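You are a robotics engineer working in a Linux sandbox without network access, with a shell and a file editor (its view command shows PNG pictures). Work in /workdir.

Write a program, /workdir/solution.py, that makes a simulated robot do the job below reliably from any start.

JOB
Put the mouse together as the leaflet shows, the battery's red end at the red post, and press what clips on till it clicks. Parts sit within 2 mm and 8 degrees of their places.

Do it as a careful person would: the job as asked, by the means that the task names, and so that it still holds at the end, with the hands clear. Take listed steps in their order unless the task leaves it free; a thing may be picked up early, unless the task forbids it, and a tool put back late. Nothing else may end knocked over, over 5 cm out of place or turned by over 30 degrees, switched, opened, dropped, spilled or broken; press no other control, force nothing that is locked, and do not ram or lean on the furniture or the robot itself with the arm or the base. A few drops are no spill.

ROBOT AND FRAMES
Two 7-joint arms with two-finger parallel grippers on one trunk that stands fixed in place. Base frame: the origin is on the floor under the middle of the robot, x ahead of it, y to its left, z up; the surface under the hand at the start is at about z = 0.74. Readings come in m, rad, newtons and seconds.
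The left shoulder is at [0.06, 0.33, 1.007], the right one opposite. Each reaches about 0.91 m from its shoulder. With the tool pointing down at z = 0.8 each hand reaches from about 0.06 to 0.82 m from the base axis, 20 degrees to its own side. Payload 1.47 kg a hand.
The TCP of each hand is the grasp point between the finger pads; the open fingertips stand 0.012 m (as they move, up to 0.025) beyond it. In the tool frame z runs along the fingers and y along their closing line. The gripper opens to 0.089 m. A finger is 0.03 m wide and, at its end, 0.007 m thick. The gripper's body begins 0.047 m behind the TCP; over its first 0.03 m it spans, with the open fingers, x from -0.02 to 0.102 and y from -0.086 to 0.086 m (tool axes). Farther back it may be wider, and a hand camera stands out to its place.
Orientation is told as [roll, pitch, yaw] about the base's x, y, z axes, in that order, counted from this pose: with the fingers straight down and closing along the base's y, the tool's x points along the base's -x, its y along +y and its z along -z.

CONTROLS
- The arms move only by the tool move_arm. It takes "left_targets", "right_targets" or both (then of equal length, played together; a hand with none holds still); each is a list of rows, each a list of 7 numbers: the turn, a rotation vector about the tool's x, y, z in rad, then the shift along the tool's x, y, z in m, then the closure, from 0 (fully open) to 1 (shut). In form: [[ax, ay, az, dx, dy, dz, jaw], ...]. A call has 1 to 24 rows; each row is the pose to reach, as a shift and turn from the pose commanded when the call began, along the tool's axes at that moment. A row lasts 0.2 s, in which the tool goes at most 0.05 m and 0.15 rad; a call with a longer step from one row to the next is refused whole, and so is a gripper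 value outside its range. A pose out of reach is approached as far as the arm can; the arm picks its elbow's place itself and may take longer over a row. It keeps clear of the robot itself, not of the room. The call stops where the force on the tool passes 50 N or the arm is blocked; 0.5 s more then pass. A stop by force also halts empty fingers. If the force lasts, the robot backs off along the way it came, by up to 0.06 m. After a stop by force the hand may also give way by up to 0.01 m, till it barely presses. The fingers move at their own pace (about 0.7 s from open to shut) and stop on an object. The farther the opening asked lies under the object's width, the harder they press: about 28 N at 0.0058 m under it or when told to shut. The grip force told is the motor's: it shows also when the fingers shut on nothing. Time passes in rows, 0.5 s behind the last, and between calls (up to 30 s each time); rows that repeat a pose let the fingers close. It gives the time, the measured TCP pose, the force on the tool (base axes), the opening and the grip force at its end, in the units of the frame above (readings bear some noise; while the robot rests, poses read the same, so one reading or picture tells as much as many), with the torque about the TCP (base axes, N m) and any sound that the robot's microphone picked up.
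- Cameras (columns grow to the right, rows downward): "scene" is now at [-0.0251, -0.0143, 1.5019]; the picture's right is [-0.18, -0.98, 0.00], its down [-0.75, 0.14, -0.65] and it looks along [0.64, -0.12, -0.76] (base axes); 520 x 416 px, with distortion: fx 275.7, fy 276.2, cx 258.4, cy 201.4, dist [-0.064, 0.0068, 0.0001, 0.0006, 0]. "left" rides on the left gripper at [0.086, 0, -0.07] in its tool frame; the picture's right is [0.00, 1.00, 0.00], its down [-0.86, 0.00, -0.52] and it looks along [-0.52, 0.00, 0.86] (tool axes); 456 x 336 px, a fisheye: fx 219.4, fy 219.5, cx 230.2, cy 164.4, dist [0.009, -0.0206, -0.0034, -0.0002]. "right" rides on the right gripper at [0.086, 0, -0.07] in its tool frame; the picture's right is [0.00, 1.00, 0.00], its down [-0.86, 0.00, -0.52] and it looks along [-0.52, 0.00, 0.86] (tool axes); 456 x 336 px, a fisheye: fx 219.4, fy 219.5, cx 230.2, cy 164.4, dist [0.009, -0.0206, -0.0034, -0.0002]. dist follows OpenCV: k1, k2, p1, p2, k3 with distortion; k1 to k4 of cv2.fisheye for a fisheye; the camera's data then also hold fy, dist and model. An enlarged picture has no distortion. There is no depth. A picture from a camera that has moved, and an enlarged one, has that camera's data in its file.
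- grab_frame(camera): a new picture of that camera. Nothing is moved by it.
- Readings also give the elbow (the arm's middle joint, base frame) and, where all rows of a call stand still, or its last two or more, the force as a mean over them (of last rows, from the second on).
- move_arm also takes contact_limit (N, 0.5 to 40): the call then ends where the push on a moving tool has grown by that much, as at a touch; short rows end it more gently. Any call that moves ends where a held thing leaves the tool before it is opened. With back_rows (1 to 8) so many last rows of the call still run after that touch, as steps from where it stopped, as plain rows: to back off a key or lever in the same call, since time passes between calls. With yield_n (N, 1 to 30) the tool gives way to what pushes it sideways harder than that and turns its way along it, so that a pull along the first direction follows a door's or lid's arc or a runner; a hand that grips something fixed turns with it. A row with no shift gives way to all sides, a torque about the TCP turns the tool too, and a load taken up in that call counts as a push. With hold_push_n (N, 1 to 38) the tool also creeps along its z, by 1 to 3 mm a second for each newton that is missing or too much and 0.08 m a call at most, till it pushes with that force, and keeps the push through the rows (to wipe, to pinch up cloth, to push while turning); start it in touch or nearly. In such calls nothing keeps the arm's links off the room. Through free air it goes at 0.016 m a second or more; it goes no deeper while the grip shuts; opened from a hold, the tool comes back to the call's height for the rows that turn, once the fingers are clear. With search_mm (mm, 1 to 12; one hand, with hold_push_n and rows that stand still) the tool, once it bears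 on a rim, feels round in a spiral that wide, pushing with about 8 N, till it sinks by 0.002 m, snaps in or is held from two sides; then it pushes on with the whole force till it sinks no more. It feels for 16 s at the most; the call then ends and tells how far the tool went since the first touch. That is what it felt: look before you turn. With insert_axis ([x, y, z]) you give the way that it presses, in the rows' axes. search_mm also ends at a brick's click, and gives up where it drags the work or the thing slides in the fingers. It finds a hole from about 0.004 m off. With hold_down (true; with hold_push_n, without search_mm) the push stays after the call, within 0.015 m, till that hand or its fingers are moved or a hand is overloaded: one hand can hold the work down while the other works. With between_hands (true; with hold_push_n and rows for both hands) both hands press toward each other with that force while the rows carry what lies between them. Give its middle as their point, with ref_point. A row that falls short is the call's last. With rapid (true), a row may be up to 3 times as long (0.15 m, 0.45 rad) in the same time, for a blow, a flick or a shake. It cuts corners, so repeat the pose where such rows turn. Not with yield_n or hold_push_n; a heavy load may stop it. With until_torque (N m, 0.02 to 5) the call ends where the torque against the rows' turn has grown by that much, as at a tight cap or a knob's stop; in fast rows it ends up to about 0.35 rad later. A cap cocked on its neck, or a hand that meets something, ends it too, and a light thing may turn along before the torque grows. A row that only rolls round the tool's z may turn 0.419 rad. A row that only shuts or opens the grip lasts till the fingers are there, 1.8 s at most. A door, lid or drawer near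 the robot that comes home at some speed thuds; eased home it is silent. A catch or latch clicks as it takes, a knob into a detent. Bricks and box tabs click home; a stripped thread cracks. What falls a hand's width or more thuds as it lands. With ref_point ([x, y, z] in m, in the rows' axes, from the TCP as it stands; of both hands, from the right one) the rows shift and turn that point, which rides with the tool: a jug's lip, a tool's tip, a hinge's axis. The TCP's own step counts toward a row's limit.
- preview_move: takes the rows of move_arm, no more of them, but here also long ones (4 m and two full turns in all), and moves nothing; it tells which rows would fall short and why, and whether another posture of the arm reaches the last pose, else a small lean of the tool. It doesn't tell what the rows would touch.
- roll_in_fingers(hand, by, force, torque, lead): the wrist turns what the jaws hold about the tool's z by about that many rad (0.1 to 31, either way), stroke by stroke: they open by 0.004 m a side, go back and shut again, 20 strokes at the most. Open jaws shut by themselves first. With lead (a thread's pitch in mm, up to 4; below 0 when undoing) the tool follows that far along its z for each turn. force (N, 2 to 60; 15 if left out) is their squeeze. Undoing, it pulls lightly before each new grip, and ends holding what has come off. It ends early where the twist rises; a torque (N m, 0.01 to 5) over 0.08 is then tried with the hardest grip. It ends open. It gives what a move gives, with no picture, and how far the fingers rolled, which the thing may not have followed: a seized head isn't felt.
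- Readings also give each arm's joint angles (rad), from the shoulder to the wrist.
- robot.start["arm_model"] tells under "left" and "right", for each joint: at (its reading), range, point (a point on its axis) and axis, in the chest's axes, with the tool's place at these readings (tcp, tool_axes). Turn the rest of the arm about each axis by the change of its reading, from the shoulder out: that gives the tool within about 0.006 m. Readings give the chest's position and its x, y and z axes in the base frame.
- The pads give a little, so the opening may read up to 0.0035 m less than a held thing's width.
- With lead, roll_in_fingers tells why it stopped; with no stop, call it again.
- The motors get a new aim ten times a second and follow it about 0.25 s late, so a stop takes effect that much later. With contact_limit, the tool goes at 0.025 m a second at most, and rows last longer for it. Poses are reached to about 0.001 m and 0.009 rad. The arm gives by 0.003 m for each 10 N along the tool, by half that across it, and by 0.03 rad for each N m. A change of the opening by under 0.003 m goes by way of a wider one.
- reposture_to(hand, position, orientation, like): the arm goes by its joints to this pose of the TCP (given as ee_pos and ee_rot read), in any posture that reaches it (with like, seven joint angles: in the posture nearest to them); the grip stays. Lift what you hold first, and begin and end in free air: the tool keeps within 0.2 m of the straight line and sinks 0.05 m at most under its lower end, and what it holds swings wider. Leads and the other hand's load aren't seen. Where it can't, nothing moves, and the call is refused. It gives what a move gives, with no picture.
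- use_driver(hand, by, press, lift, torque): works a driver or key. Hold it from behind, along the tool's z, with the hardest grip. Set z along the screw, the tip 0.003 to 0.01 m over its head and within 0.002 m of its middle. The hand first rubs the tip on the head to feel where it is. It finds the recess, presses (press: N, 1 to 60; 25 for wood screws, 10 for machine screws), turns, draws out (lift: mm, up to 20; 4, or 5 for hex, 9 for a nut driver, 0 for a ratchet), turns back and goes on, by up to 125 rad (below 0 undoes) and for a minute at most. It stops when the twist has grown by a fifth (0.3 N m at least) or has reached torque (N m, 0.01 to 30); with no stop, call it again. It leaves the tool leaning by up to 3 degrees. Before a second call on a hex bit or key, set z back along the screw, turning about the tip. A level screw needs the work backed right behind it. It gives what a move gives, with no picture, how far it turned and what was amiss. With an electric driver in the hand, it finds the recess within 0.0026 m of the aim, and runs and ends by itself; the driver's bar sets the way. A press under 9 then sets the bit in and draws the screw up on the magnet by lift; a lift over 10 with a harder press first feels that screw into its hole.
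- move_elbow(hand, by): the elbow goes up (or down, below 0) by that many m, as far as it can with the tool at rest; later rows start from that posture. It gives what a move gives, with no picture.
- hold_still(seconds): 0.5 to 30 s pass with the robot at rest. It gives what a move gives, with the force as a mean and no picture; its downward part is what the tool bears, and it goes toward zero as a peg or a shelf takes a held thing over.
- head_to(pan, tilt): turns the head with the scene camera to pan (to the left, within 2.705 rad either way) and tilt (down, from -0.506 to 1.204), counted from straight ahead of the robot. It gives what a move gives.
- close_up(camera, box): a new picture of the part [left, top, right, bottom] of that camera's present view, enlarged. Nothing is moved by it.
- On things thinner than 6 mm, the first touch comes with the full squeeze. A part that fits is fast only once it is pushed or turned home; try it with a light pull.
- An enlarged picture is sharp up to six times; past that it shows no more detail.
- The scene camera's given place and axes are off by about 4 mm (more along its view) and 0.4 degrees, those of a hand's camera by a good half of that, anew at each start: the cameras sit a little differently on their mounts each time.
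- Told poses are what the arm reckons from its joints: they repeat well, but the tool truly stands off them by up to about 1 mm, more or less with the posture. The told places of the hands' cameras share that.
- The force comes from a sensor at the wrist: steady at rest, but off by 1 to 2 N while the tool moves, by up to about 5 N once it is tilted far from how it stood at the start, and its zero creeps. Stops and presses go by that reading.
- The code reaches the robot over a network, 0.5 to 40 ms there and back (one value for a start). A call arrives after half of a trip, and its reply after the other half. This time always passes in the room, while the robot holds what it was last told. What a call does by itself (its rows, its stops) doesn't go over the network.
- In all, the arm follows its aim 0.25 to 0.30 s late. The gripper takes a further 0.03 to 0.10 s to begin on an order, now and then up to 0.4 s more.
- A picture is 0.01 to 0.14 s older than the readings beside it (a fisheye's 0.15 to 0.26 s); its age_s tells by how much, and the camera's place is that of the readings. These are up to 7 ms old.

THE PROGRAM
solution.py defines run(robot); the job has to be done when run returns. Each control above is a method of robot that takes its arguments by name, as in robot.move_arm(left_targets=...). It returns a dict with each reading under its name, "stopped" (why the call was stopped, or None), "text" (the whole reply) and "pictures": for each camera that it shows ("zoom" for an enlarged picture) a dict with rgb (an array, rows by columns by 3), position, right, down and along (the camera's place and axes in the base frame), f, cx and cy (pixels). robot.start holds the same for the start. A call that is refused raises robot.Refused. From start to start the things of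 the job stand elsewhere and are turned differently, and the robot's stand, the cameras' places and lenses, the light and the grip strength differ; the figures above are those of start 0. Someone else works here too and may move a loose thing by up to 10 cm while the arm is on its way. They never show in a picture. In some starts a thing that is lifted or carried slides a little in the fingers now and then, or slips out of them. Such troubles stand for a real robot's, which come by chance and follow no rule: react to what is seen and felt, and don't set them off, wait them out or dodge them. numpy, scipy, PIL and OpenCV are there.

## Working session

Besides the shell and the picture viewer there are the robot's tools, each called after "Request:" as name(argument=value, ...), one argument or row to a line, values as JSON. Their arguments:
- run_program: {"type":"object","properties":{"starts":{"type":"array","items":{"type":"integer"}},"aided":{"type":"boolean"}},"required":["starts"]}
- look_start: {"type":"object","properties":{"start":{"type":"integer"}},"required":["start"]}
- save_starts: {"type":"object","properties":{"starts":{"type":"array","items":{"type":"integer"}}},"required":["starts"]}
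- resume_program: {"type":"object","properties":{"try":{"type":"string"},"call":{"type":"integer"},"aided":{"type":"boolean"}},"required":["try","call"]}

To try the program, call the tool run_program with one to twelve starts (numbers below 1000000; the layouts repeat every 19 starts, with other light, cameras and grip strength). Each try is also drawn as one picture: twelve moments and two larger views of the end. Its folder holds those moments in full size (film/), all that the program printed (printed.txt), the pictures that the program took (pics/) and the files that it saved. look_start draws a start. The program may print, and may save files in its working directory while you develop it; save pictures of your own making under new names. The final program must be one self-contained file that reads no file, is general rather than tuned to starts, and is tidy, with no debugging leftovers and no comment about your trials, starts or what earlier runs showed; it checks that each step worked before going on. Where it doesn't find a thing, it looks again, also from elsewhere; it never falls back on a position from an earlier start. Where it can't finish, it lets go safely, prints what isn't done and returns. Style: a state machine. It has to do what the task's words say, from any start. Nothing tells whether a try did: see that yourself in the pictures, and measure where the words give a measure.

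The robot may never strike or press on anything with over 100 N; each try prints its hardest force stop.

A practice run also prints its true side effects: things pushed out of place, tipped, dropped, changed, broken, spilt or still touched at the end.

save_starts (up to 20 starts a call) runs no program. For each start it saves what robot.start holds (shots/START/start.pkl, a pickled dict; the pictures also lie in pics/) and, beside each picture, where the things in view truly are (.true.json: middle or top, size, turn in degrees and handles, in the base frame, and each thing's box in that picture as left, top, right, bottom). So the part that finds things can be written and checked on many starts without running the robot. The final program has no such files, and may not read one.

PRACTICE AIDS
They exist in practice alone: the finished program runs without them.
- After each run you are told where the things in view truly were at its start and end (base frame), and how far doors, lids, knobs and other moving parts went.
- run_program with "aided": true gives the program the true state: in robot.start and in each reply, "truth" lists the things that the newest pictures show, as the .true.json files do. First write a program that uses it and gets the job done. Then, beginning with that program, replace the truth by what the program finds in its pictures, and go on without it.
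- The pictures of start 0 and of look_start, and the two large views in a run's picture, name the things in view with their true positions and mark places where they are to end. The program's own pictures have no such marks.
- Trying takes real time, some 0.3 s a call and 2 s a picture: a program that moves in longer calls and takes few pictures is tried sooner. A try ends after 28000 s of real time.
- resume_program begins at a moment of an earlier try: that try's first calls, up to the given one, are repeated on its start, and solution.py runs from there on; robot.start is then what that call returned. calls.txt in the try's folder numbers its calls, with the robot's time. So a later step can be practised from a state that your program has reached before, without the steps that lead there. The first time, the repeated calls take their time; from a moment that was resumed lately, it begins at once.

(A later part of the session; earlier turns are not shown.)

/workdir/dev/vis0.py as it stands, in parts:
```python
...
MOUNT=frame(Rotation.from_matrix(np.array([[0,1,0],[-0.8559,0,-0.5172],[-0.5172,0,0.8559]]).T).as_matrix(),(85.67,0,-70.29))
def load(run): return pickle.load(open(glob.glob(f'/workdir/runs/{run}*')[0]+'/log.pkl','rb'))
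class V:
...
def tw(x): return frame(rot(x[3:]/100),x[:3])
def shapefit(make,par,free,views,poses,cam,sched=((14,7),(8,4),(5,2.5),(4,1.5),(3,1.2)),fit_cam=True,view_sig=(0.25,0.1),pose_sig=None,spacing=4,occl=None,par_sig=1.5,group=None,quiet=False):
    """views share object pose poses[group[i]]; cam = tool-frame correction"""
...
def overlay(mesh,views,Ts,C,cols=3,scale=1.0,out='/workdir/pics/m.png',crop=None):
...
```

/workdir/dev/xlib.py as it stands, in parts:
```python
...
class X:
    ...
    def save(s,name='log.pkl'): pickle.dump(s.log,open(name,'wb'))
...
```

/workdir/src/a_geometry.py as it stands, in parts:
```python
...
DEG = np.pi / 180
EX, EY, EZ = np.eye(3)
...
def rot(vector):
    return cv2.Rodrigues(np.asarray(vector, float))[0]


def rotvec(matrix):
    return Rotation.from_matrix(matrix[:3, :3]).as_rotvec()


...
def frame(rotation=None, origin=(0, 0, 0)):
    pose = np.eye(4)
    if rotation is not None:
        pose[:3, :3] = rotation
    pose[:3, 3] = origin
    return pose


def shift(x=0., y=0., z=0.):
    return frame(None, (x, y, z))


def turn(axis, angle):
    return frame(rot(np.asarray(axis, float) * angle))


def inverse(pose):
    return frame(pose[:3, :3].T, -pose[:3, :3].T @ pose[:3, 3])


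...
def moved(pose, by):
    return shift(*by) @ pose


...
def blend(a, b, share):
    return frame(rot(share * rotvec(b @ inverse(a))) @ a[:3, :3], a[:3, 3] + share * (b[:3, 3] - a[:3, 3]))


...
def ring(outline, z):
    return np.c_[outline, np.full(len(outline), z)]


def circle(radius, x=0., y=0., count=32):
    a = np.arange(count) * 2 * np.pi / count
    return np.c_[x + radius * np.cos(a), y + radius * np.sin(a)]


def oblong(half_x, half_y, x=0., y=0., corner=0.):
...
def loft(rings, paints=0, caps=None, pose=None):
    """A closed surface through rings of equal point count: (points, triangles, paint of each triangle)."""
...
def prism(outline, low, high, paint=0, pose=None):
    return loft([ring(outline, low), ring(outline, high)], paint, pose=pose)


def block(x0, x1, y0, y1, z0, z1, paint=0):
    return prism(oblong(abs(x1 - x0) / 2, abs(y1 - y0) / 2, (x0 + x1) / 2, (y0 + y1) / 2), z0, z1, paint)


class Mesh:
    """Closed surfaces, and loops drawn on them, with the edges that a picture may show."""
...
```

View /workdir/pics/m1.png

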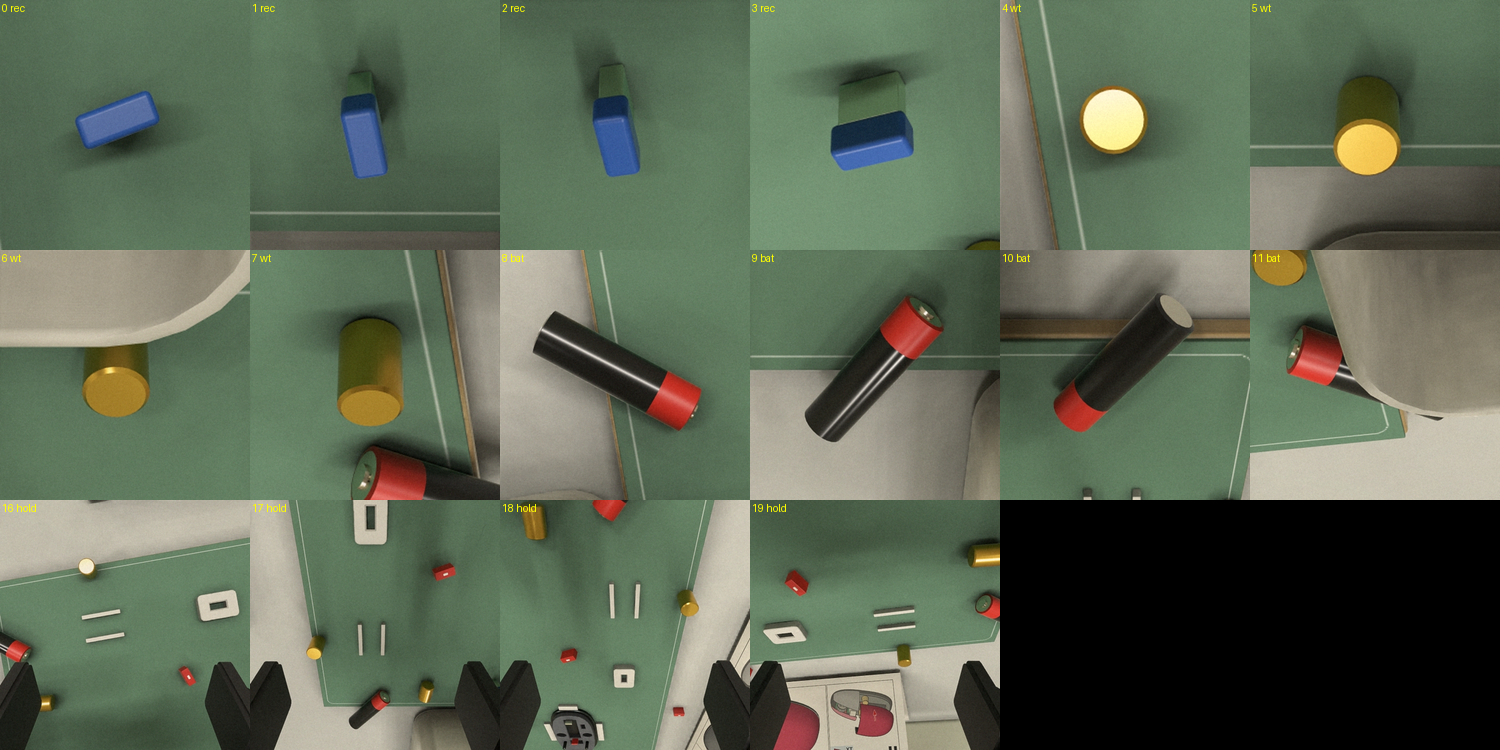

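View /workdir/pics/m.png

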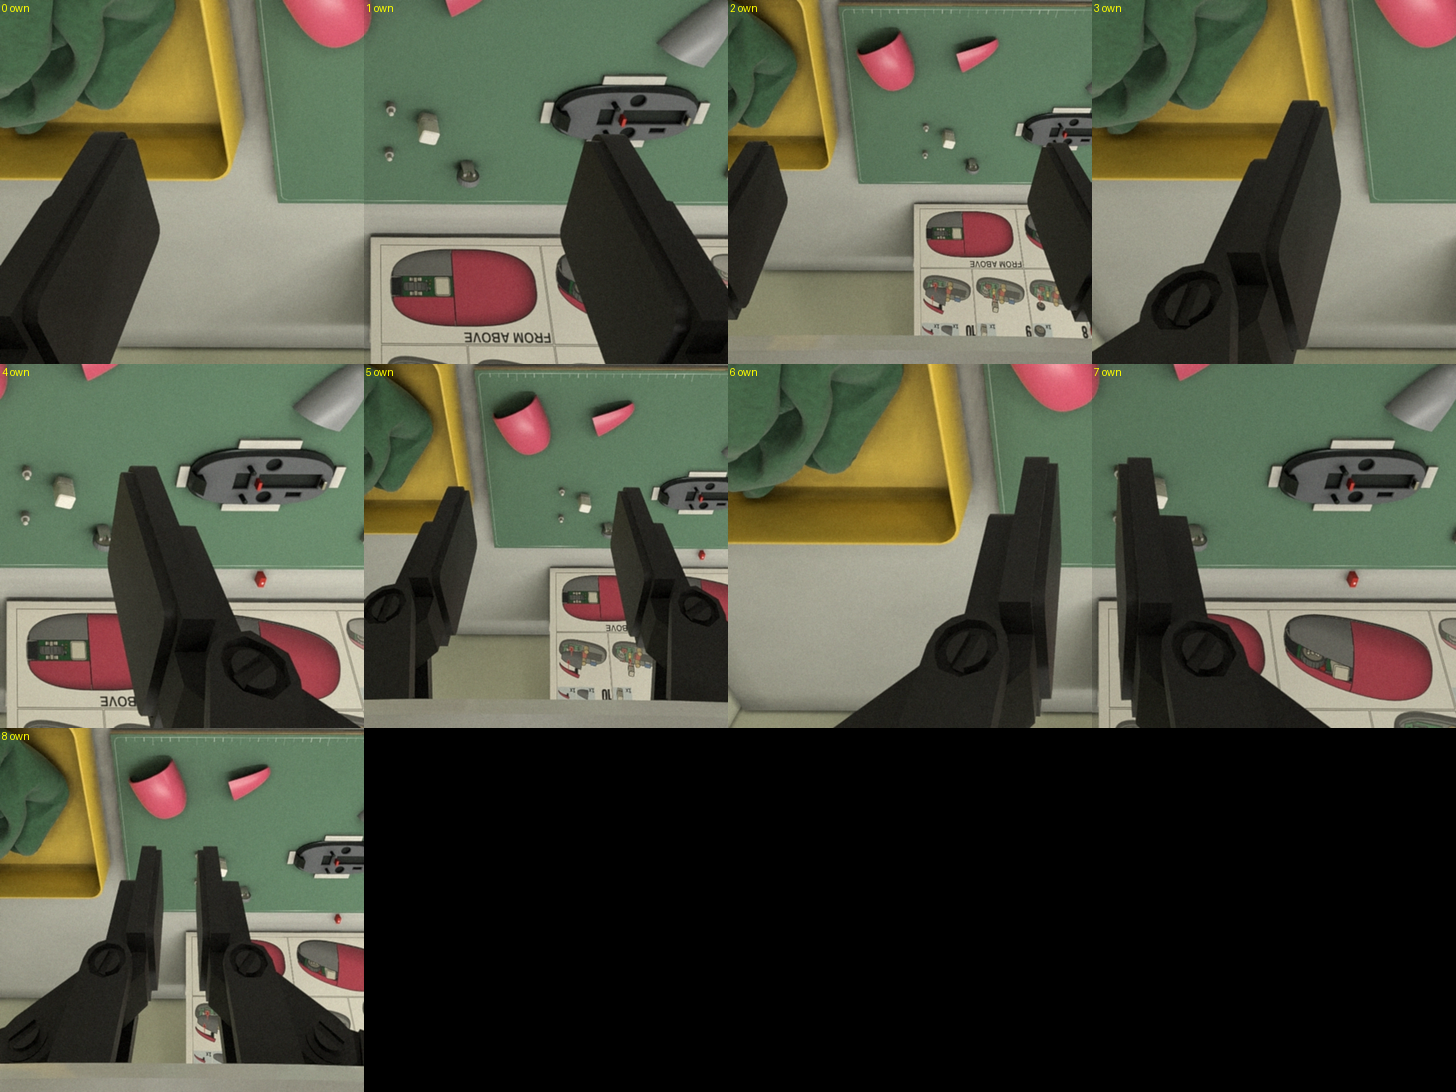

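```bash
cd /workdir && cat > dev/fit_misc.py <<'EOF'
exec(open('/workdir/dev/vis0.py').read())
def O(p): return type('o',(),p)
XZ=frame(np.array([[1,0,0],[0,0,1],[0,-1,0.]]))
def tipz(w): return 59.098+61-149.8+55*np.sqrt(1-((w/2-9)/55)**2)
def finger(p):
    g=O(p)
    def plate(hx,z0,z1,r,y0,y1): return prism(oblong(hx,(z1-z0)/2,0,-(z0+z1)/2,r),y0,y1,0,XZ)
    return [plate(g.px,-g.pl,-g.pe,g.pr,g.y0,g.pt),plate(g.hx,-g.l,g.e,g.r,g.pt,g.t),block(-g.rx,g.rx,g.t,g.rt,-32,-g.re)],[]
if sys.argv[1]=='finger':
    L=load('010'); cam=np.array([1.48,-.45,.39,-.56,-.4,-.06]); views=[]
    for k,l in enumerate([l for l in L if l['tag']=='own']):
        for s in ((-1,),(1,),(1,-1))[k%3]:
            v=V(l['pic']); w=l['open']*1000; F=turn(EZ,0 if s>0 else np.pi)@shift(0,w/2,tipz(w)); v.told=inverse(F)@MOUNT@tw(cam); views.append(v)
    par=dict(px=14.5,pl=40,pe=1.2,pr=3,y0=0,pt=2.2,hx=15.2,l=41,e=0,r=3.5,t=7.2,rx=7.5,rt=14,re=9.6)
    occl=lambda i,P,C: P[:,2]<-24
    p,Ts,_,C=shapefit(finger,par,[k for k in par if k not in('pl','l')],views,[np.eye(4)],np.zeros(6),fit_cam=False,sched=((8,4),(6,3),(5,2.5),(4,1.5),(3,1.2)),view_sig=(.02,.01),pose_sig=[.001]*6,par_sig=.7,occl=occl)
    overlay(Mesh(*finger(p)),views,Ts*12,C,cols=4,scale=.85)
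    p,Ts,c2,C=shapefit(finger,p,[k for k in par if k not in('pl','l')],views,[np.eye(4)],np.zeros(6),fit_cam=True,sched=((6,3),(5,2.5),(4,1.5),(3,1.2)),view_sig=(.02,.01),pose_sig=[.001]*6,par_sig=.3,occl=occl)
def rec(p):
    g=O(p); s=lambda e:oblong(g.a+e,g.b+e,corner=g.k+e*.5)
    return [block(-g.c,g.c,-g.d,g.d,0,g.t),loft([ring(s(-g.ch),g.t),ring(s(0),g.t+g.ch),ring(s(0),g.h-g.ch),ring(s(-g.ch),g.h)])],[]
def wt(p):
    g=O(p); return [loft([ring(circle(r),z) for r,z in ((g.r-g.c,0),(g.r,g.c),(g.r,g.h-g.c),(g.r-g.c,g.h))])],[]
def bat(p):
    g=O(p); return [loft([ring(circle(r),z) for r,z in ((g.r,-25),(g.r,g.b),(g.r,g.e),(g.n,g.e),(g.n,g.t))],[0,1,2,2],pose=shift(0,0,7)@turn(EY,np.pi/2))],[]
if sys.argv[1]=='small':
    L=load('006')
    for name,mk,par,T,idx in (('rec',rec,dict(a=7,b=3,k=1,ch=.5,t=9,h=17,c=6,d=2.25),frame(rot([0,0,-79*DEG]),(618,169,751)),(0,1,2,3)),('wt',wt,dict(r=6,c=.8,h=17),shift(776,120,751),(4,5,7)),('bat',bat,dict(r=7,b=12,e=24,n=2.5,t=25),frame(rot([0,0,-128*DEG]),(735,197,751)),(8,9,10))):
        views=[V(L[i]['pic']) for i in idx]
        p,Ts,_,C=shapefit(mk,par,[],views,[T],np.zeros(6),fit_cam=False,sched=((60,8),(40,3),(20,3),(6,3)),view_sig=(2,.01),pose_sig=[1,1,.3,.2,.2,2],quiet=True)
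        p,Ts,_,C=shapefit(mk,par,[k for k in par if k not in('h',)],views,Ts,np.zeros(6),fit_cam=False,sched=((40,4),(10,5),(7,3.5),(5,2.5),(4,1.5),(3,1.2)),view_sig=(1.5,.01),pose_sig=[1,1,.3,.5,.5,2],par_sig=.7)
        overlay(Mesh(*mk(p)),views,Ts*8,C,cols=4,scale=.85,out=f'/workdir/pics/f_{name}.png')
EOF
python3 dev/fit_misc.py finger; python3 dev/fit_misc.py small; python3 -c "
from PIL import Image
ims=[Image.open(f'/workdir/pics/f_{n}.png') for n in ('rec','wt','bat')]
W=Image.new('RGB',(ims[0].size[0],sum(i.size[1] for i in ims))); y=0
for i in ims: W.paste(i,(0,y)); y+=i.size[1]
W.save('/workdir/pics/m1.png')"
```

```text
inliers 0.80 rms 0.61 cam [ 0.  0.  0. -0.  0. -0.] view rms [0. 0. 0. 0. 0. 0.]
px=14.87(0.09) pe=0.87(0.11) pr=2.69(0.32) y0=0.15(0.03) pt=2.15(0.06) hx=15.99(0.12) e=0.37(0.26) r=3.26(0.41) t=7.13(0.06) rx=7.39(0.23) rt=14.32(0.12) re=10.12(0.28)
pose [-0.  0.  0.] [-0.  0. -0.]
inliers 0.88 rms 0.41 cam [-0.17  0.22  0.35  0.11  0.13 -0.37] view rms [0. 0. 0. 0. 0. 0.]
px=14.67(0.06) pe=0.61(0.21) pr=2.73(0.21) y0=0.16(0.03) pt=2.13(0.05) hx=15.93(0.11) e=0.35(0.22) r=3.30(0.26) t=7.10(0.05) rx=7.48(0.17) rt=14.24(0.09) re=10.36(0.22)
pose [-0. -0. -0.] [0. 0. 0.]
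inliers 0.83 rms 0.58 cam [ 0.  0.  0. -0.  0.  0.] view rms [0.34 0.22 0.23 0.   0.   0.  ]
a=6.99(0.04) b=3.06(0.02) k=1.08(0.12) ch=0.80(0.03) t=9.91(0.07) c=5.93(0.07) d=2.07(0.05)
pose [618.71 168.83 750.83] [ -0.     0.04 -79.37]Traceback (most recent call last):
  File "/workdir/dev/fit_misc.py", line 30, in <module>
    p,Ts,_,C=shapefit(mk,par,[],views,[T],np.zeros(6),fit_cam=False,sched=((60,8),(40,3),(20,3),(6,3)),view_sig=(2,.01),pose_sig=[1,1,.3,.2,.2,2],quiet=True)
             ~~~~~~~~^^^^^^^^^^^^^^^^^^^^^^^^^^^^^^^^^^^^^^^^^^^^^^^^^^^^^^^^^^^^^^^^^^^^^^^^^^^^^^^^^^^^^^^^^^^^^^^^^^^^^^^^^^^^^^^^^^^^^^^^^^^^^^^^^^^^^^^^
  File "<string>", line 65, in shapefit
  File "<string>", line 37, in bestshift
AttributeError: 'int' object has no attribute 'argmax'
Traceback (most recent call last):
  File "<string>", line 3, in <module>
    ims=[Image.open(f'/workdir/pics/f_{n}.png') for n in ('rec','wt','bat')]
         ~~~~~~~~~~^^^^^^^^^^^^^^^^^^^^^^^^^^^^
FileNotFoundError: [Errno 2] No such file or directory: '/workdir/pics/f_wt.png'
```

View /workdir/pics/m1.png

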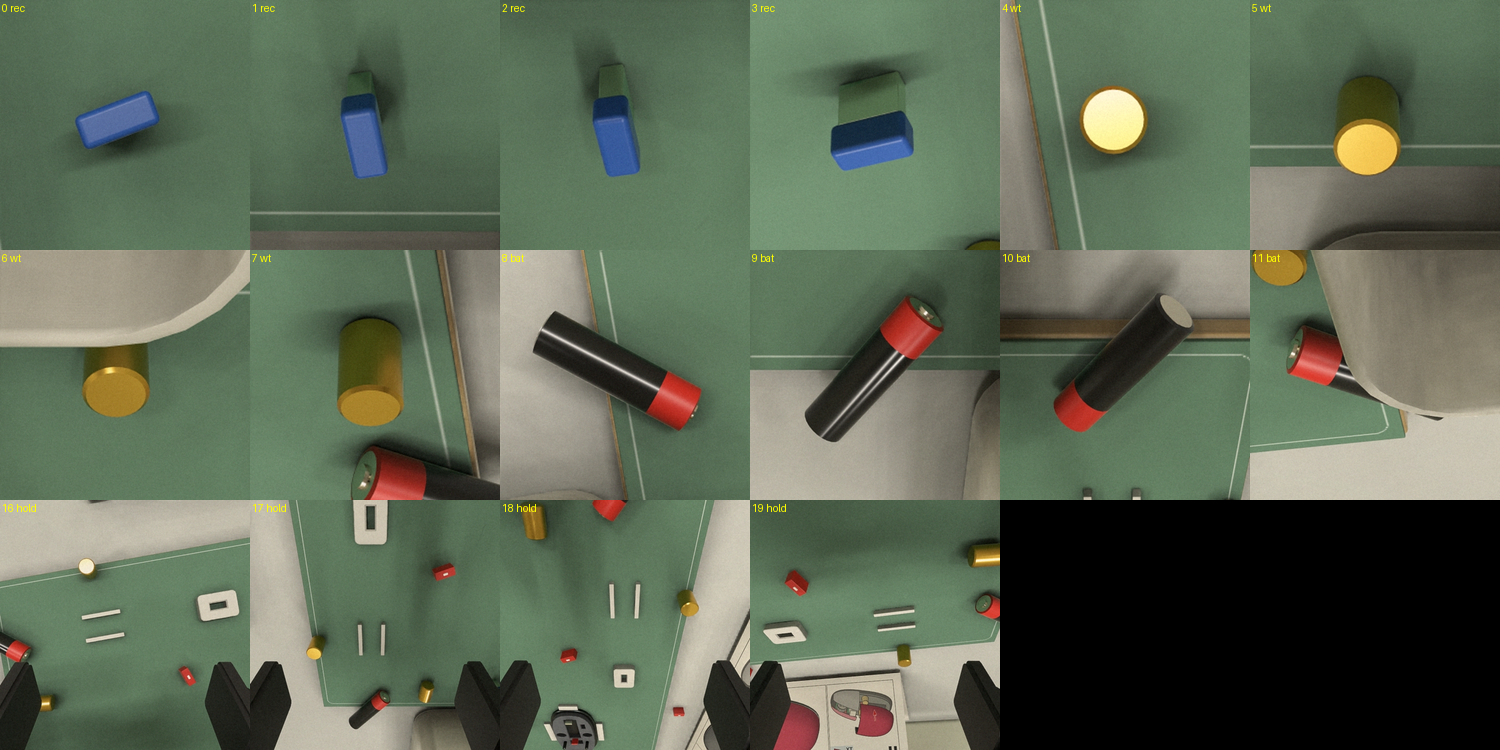

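```bash
cd /workdir && sed -i 's/shift(776,120,751)/shift(683,186,751)/' dev/fit_misc.py && python3 dev/fit_misc.py small; python3 -c "
from PIL import Image
ims=[Image.open(f'/workdir/pics/f_{n}.png') for n in ('rec','wt','bat')]
W=Image.new('RGB',(ims[0].size[0],sum(i.size[1] for i in ims))); y=0
for i in ims: W.paste(i,(0,y)); y+=i.size[1]
W.save('/workdir/pics/m1.png')"
```

```text
inliers 0.83 rms 0.58 cam [ 0.  0.  0. -0.  0.  0.] view rms [0.34 0.22 0.23 0.   0.   0.  ]
a=6.99(0.04) b=3.06(0.02) k=1.08(0.12) ch=0.80(0.03) t=9.91(0.07) c=5.93(0.07) d=2.07(0.05)
pose [618.71 168.83 750.83] [ -0.     0.04 -79.37]
inliers 0.93 rms 0.43 cam [ 0.  0. -0.  0.  0. -0.] view rms [0.16 0.4  0.45 0.   0.   0.  ]
r=5.93(0.03) c=0.69(0.02)
pose [684.4  185.74 750.8 ] [-0.1  -0.18 -0.24]
inliers 0.92 rms 0.46 cam [ 0.  0. -0. -0.  0.  0.] view rms [0.4  0.6  1.56 0.   0.   0.  ]
r=6.88(0.04) b=11.97(0.18) e=23.05(0.23) n=2.54(0.22) t=24.55(0.24)
pose [735.41 197.57 750.67] [  -0.     -0.11 -128.03]
```

View /workdir/pics/m.png

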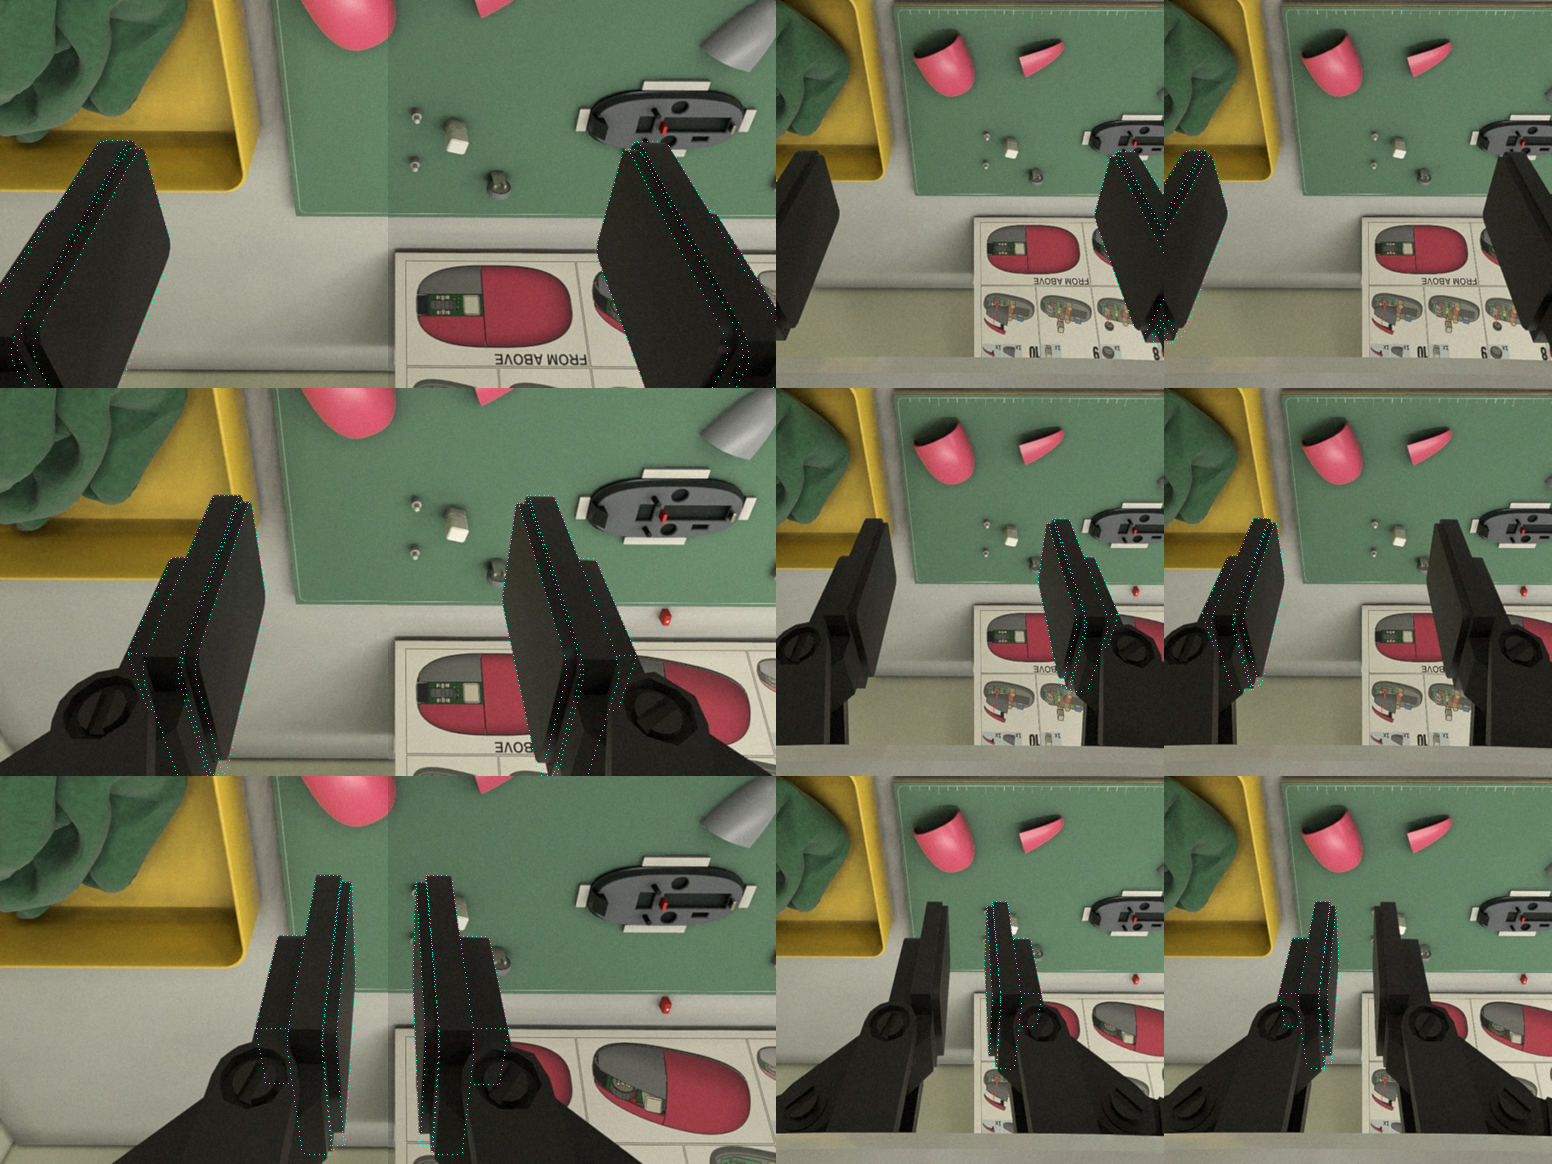

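```bash
cd /workdir && python3 - <<'EOF'
import pickle,glob,numpy as np,cv2
L=pickle.load(open(glob.glob('runs/010*')[0]+'/log.pkl','rb'))
B=[(i,l) for i,l in enumerate(L) if l['tag']=='base']
al=[(np.degrees(np.arccos(-l['pic']['along'][2])).round(),i) for i,l in B]; print(al)
sel=[i for a,i in sorted(al)[-6:]]
ims=[cv2.resize(((L[i]['pic']['rgb']/255.)**.6*255).astype('u1'),None,fx=1.15,fy=1.15,interpolation=cv2.INTER_CUBIC) for i in sel]
cv2.imwrite('pics/m.png',np.vstack([np.hstack(ims[:3]),np.hstack(ims[3:])])[...,::-1])
EOF
```

```text
[(np.float64(11.0), 9), (np.float64(11.0), 10), (np.float64(11.0), 11), (np.float64(11.0), 12), (np.float64(11.0), 13), (np.float64(11.0), 14), (np.float64(11.0), 15), (np.float64(11.0), 16), (np.float64(11.0), 17), (np.float64(11.0), 18), (np.float64(31.0), 19), (np.float64(31.0), 20), (np.float64(31.0), 21), (np.float64(31.0), 22), (np.float64(31.0), 23), (np.float64(31.0), 24), (np.float64(31.0), 25), (np.float64(31.0), 26), (np.float64(31.0), 27), (np.float64(31.0), 28), (np.float64(31.0), 29), (np.float64(31.0), 30), (np.float64(31.0), 31), (np.float64(31.0), 32), (np.float64(31.0), 33), (np.float64(31.0), 34), (np.float64(66.0), 35), (np.float64(66.0), 36), (np.float64(66.0), 37), (np.float64(66.0), 38)]
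```

View /workdir/pics/m.png

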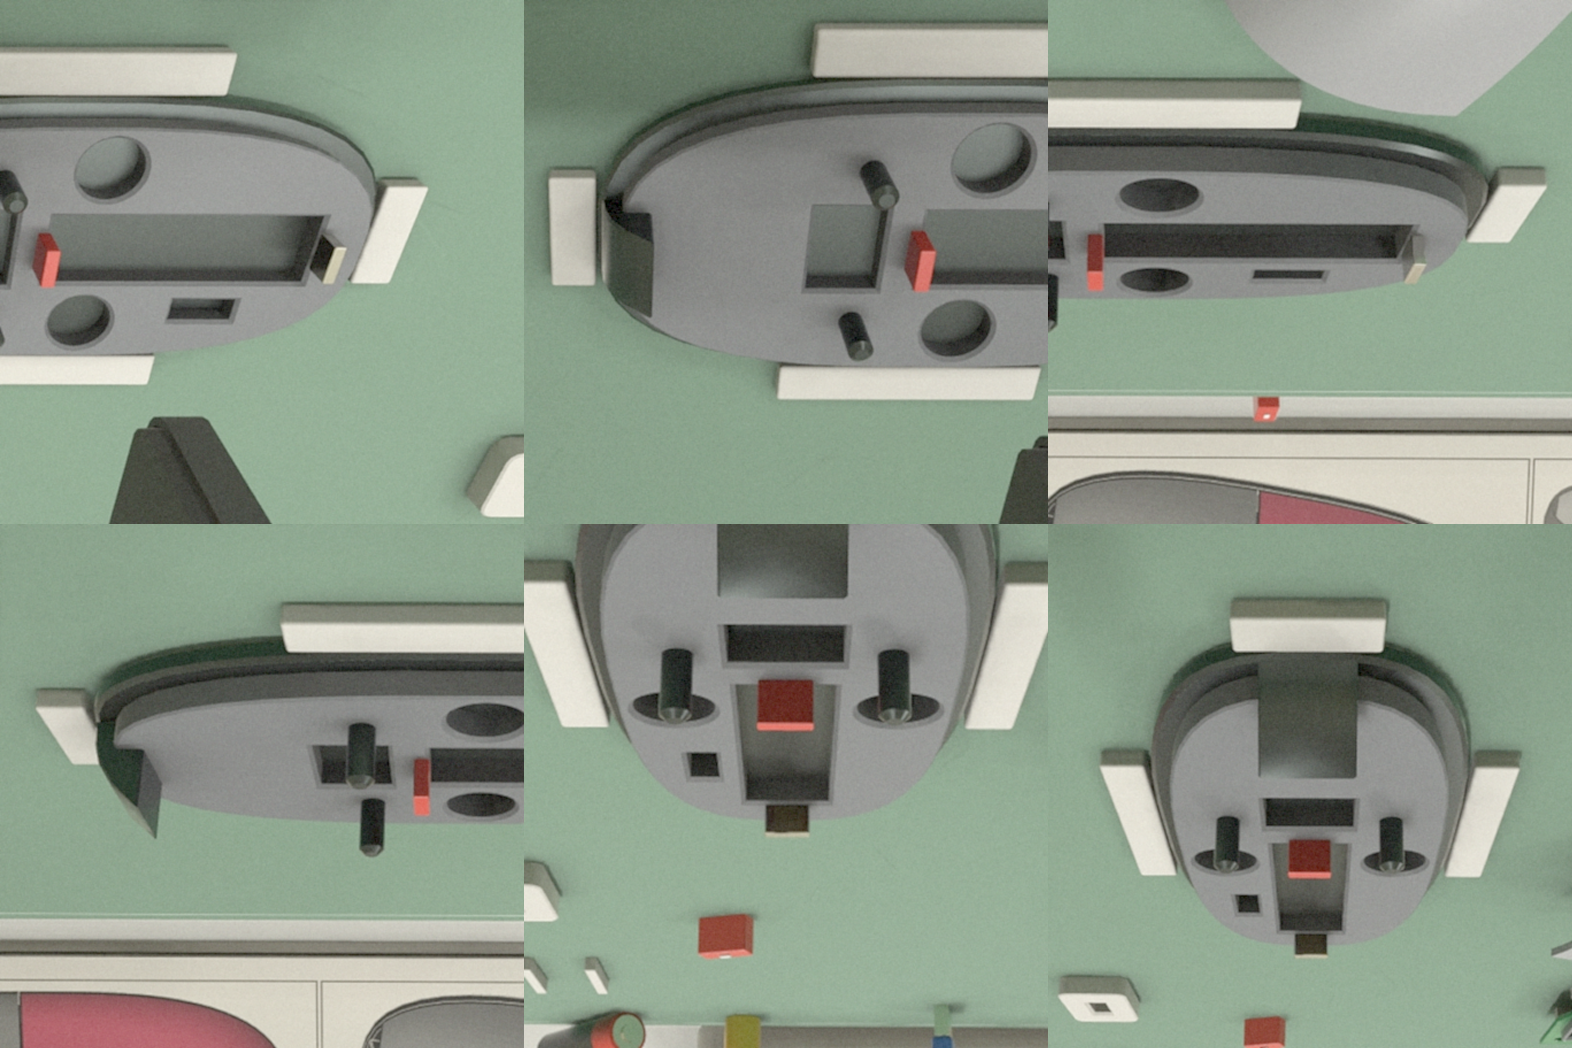

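```bash
cd /workdir && grep -h "pos" runs/010*/printed.txt | cut -c1-220 | awk 'NR%3==0' | head -24; python3 - <<'EOF'
import pickle,glob,numpy as np
from scipy.spatial.transform import Rotation as Rot
np.set_printoptions(suppress=True,precision=3,linewidth=200)
L=pickle.load(open(glob.glob('runs/008*')[0]+'/log.pkl','rb'))
print([l['text'] for l in L if 'text' in l][0])
s=pickle.load(open('shots/0/start.pkl','rb')); print(s.keys()); print({k:v for k,v in s['pictures']['scene'].items() if k!='rgb'})
exec(open('dev/vis0.py').read())
L=load('010'); d=[]
for l in L:
    v=V(l['pic']); T=frame(l['pose'][1],l['pose'][0]*1000)@MOUNT; d.append(np.r_[v.told[:3,3]-T[:3,3],rotvec(inverse(T)@v.told)*1000])
print(np.mean(d,0),np.std(d,0))
EOF
```

```text
4.14 times; it has an f, cx and cy of its own
dict_keys(['stopped', 'text', 'clock', 'left_ee_pos', 'left_ee_rot', 'left_ft_force', 'left_torque', 'left_opening', 'left_finger_force', 'left_joint angles', 'left_elbow', 'right_ee_pos', 'right_ee_rot', 'right_ft_force', 'right_torque', 'right_opening', 'right_finger_force', 'right_joint angles', 'right_elbow', 'chest position', 'chest axes', 'head pan, tilt', 'pictures', 'arm_model'])
{'position': array([-0.025, -0.014,  1.502]), 'right': array([-0.182, -0.983,  0.   ]), 'down': array([-0.748,  0.139, -0.65 ]), 'along': array([ 0.639, -0.118, -0.76 ]), 'f': 275.7, 'cx': 258.4, 'cy': 201.4, 'fy': 276.2, 'dist': array([-0.064,  0.007,  0.   ,  0.001,  0.   ]), 'model': 'radial', 'age_s': 0.081}
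[-0.45 -0.57  0.96  0.09  0.67 -0.68] [0.18 0.15 0.14 0.78 1.04 0.75]
```

```bash
cd /workdir && python3 - <<'EOF'
exec(open('dev/fit_base.py').read().split("if __name__")[0])
p,Ts,cam=pickle.load(open('dev/base.pkl','rb'))
B=[l for l in L if l['tag']=='base'][:26]
for mode in ('told','ee','mix'):
    views=[V(l['pic']) for l in B]
    for v,l in zip(views,B):
        E=moved(frame(l['pose'][1],l['pose'][0]*1000)@MOUNT,(-.45,-.57,.96))
        if mode=='ee': v.told=E
        if mode=='mix': v.told=blend(v.told,E,.5)
    print(mode); q,T,c,C=shapefit(make,p,[],views,Ts,cam,sched=((6,3),(4,1.5),(3,1)),pose_sig=[10,10,10,1,1,1],view_sig=(.5,.05),spacing=8)
    e=np.array([(cc@inverse(v.told@tw(c))@np.r_[T[0][:3,3],1])[:3]-T[0][:3,3] for v,cc in zip(views,C)]); print(e.std(0), (e[::2]-e[1::2]).std(0))
    print(views[0].told[:3].round(4))
EOF
grep -c . runs/010*/printed.txt; head -c 1500 runs/010*/printed.txt; grep -h " q " runs/00[4-9]*/printed.txt | cut -c1-200 | awk 'NR%4==0' | head -20
```

```text
told
inliers 0.86 rms 0.48 cam [ 1.55 -0.44  0.54 -0.5  -0.41  0.01] view rms [0.16 0.11 0.13 0.   0.   0.  ]

pose [666.32 -97.48 751.53] [  0.06   0.07 -89.96]
[0.1  0.18 0.13] [0.03 0.05 0.1 ]
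[[  0.    -0.98  -0.19 701.1 ]
 [ -1.    -0.    -0.   -98.4 ]
 [  0.     0.19  -0.98 938.8 ]]
ee
inliers 0.86 rms 0.48 cam [ 1.59 -0.4   0.53 -0.48 -0.37 -0.08] view rms [0.14 0.15 0.14 0.   0.   0.  ]

pose [666.35 -97.7  751.55] [  0.07  -0.01 -89.95]
[0.13 0.16 0.14] [0.04 0.04 0.09]
[[ -0.    -0.98  -0.19 700.92]
 [ -1.     0.    -0.   -98.46]
 [  0.     0.19  -0.98 938.71]]
mix
inliers 0.86 rms 0.48 cam [ 1.57 -0.42  0.54 -0.49 -0.39 -0.04] view rms [0.14 0.11 0.12 0.   0.   0.  ]

pose [666.34 -97.59 751.54] [  0.07   0.03 -89.95]
[0.09 0.15 0.13] [0.03 0.04 0.09]
[[ -0.    -0.98  -0.19 701.01]
 [ -1.     0.    -0.   -98.43]
 [  0.     0.19  -0.98 938.75]]
25
unreach [ 0.62       -0.02354793  0.93      ] 0.002835069794129821
miss -90 -30 (0, 0, 0)
miss pcb -110
miss grey 70
miss grey -110
miss sw 90
miss sw -90
[[ 0.9  0.8  0.8  0.8  0.8  1.3  1.4  1.4  1.3  1.3  1.4  1.4  1.3  1.4
   0.   0. ]
 [ 0.   0.1  0.1  0.1  0.1  0.1  0.1  0.1  0.1  0.1  0.1  0.1  0.1  0.1
   0.5  0.5]
 [-0.7 -0.6 -0.6 -0.6 -0.6 -0.5 -0.4 -0.5 -0.4 -0.5 -0.4 -0.4 -0.4 -0.4
  -0.2 -0.3]]
[[ 0.1  0.1  0.1  0.4  0.5  0.5  0.5  0.4  0.5  0.5  0.5  0.5  0.4  0.5
   0.5  0.5]
 [ 0.4  0.4  0.4  1.6  1.5  1.5  1.5  1.5  1.5  1.5  1.5  1.5  1.5  0.4
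   0.5  0.5]
 [-0.2 -0.2 -0.2 -0.3 -0.2 -0.2 -0.2 -0.2 -0.2 -0.2 -0.2 -0.2 -0.2 -0.3
  -0.3 -0.3]]
[[ 0.5  0.5  0.4  0.4  0.4  0.4  0.4  0.4  0.4  0.3  0.4  0.4  0.4  0.4
   0.3  0.4]
 [ 0.5  0.5  0.5  0.4  0.4  0.5  0.4  0.4  0.3  0.5  0.6  0.6  0.6  0.5
   0.5  0.5]
 [-0.3 -0.3  1.   0.9  0.9  0.9  0.9  2.   1.9  0.6  0.7  0.7  0.7  0.7
  -0.4 -0.2]]
 t 8.2 pos [0.6746, -0.0982, 0.8453] rot [ 1.000e-01 -2.000e-01 -1.799e+02] err [ 0.5 -0.2  0.2] F [0.0, 0.5, -0.2] open 0.0887 ff 0.1 q [0.367, 0.771, -0.007, 1.278, 0.005, 1.098, 0.356] {}
 t 89.2 pos [0.4496, 0.1303, 0.9795] rot [  0.4 -59.2 -90.4] err [-0.4  0.3 -0.5] F [0.3, -0.7, 0.5] open 0.0887 ff 0.1 q [-0.168, -0.129, 0.192, 2.393, 1.175, 1.234, 0.946] {}
 t 107.0 pos [0.4501, -0.0497, 0.9445] rot [ 0.2 -0.1 44.9] err [ 0.1  0.3 -0.5] F [-0.1, -0.1, 0.0] open 0.0139 ff 0.1 q [0.75, 0.058, -0.133, 2.04, 0.012, 1.044, 2.971] {}
 t 27.0 pos [0.4501, -0.0999, 0.9601] rot [  0.    0.2 -89.8] err [0.1 0.1 0.1] F [0.2, 0.1, -0.2] open 0.0883 ff 0.0 q [0.454, -0.047, 0.077, 2.115, 0.007, 1.072, -1.047] {}
```

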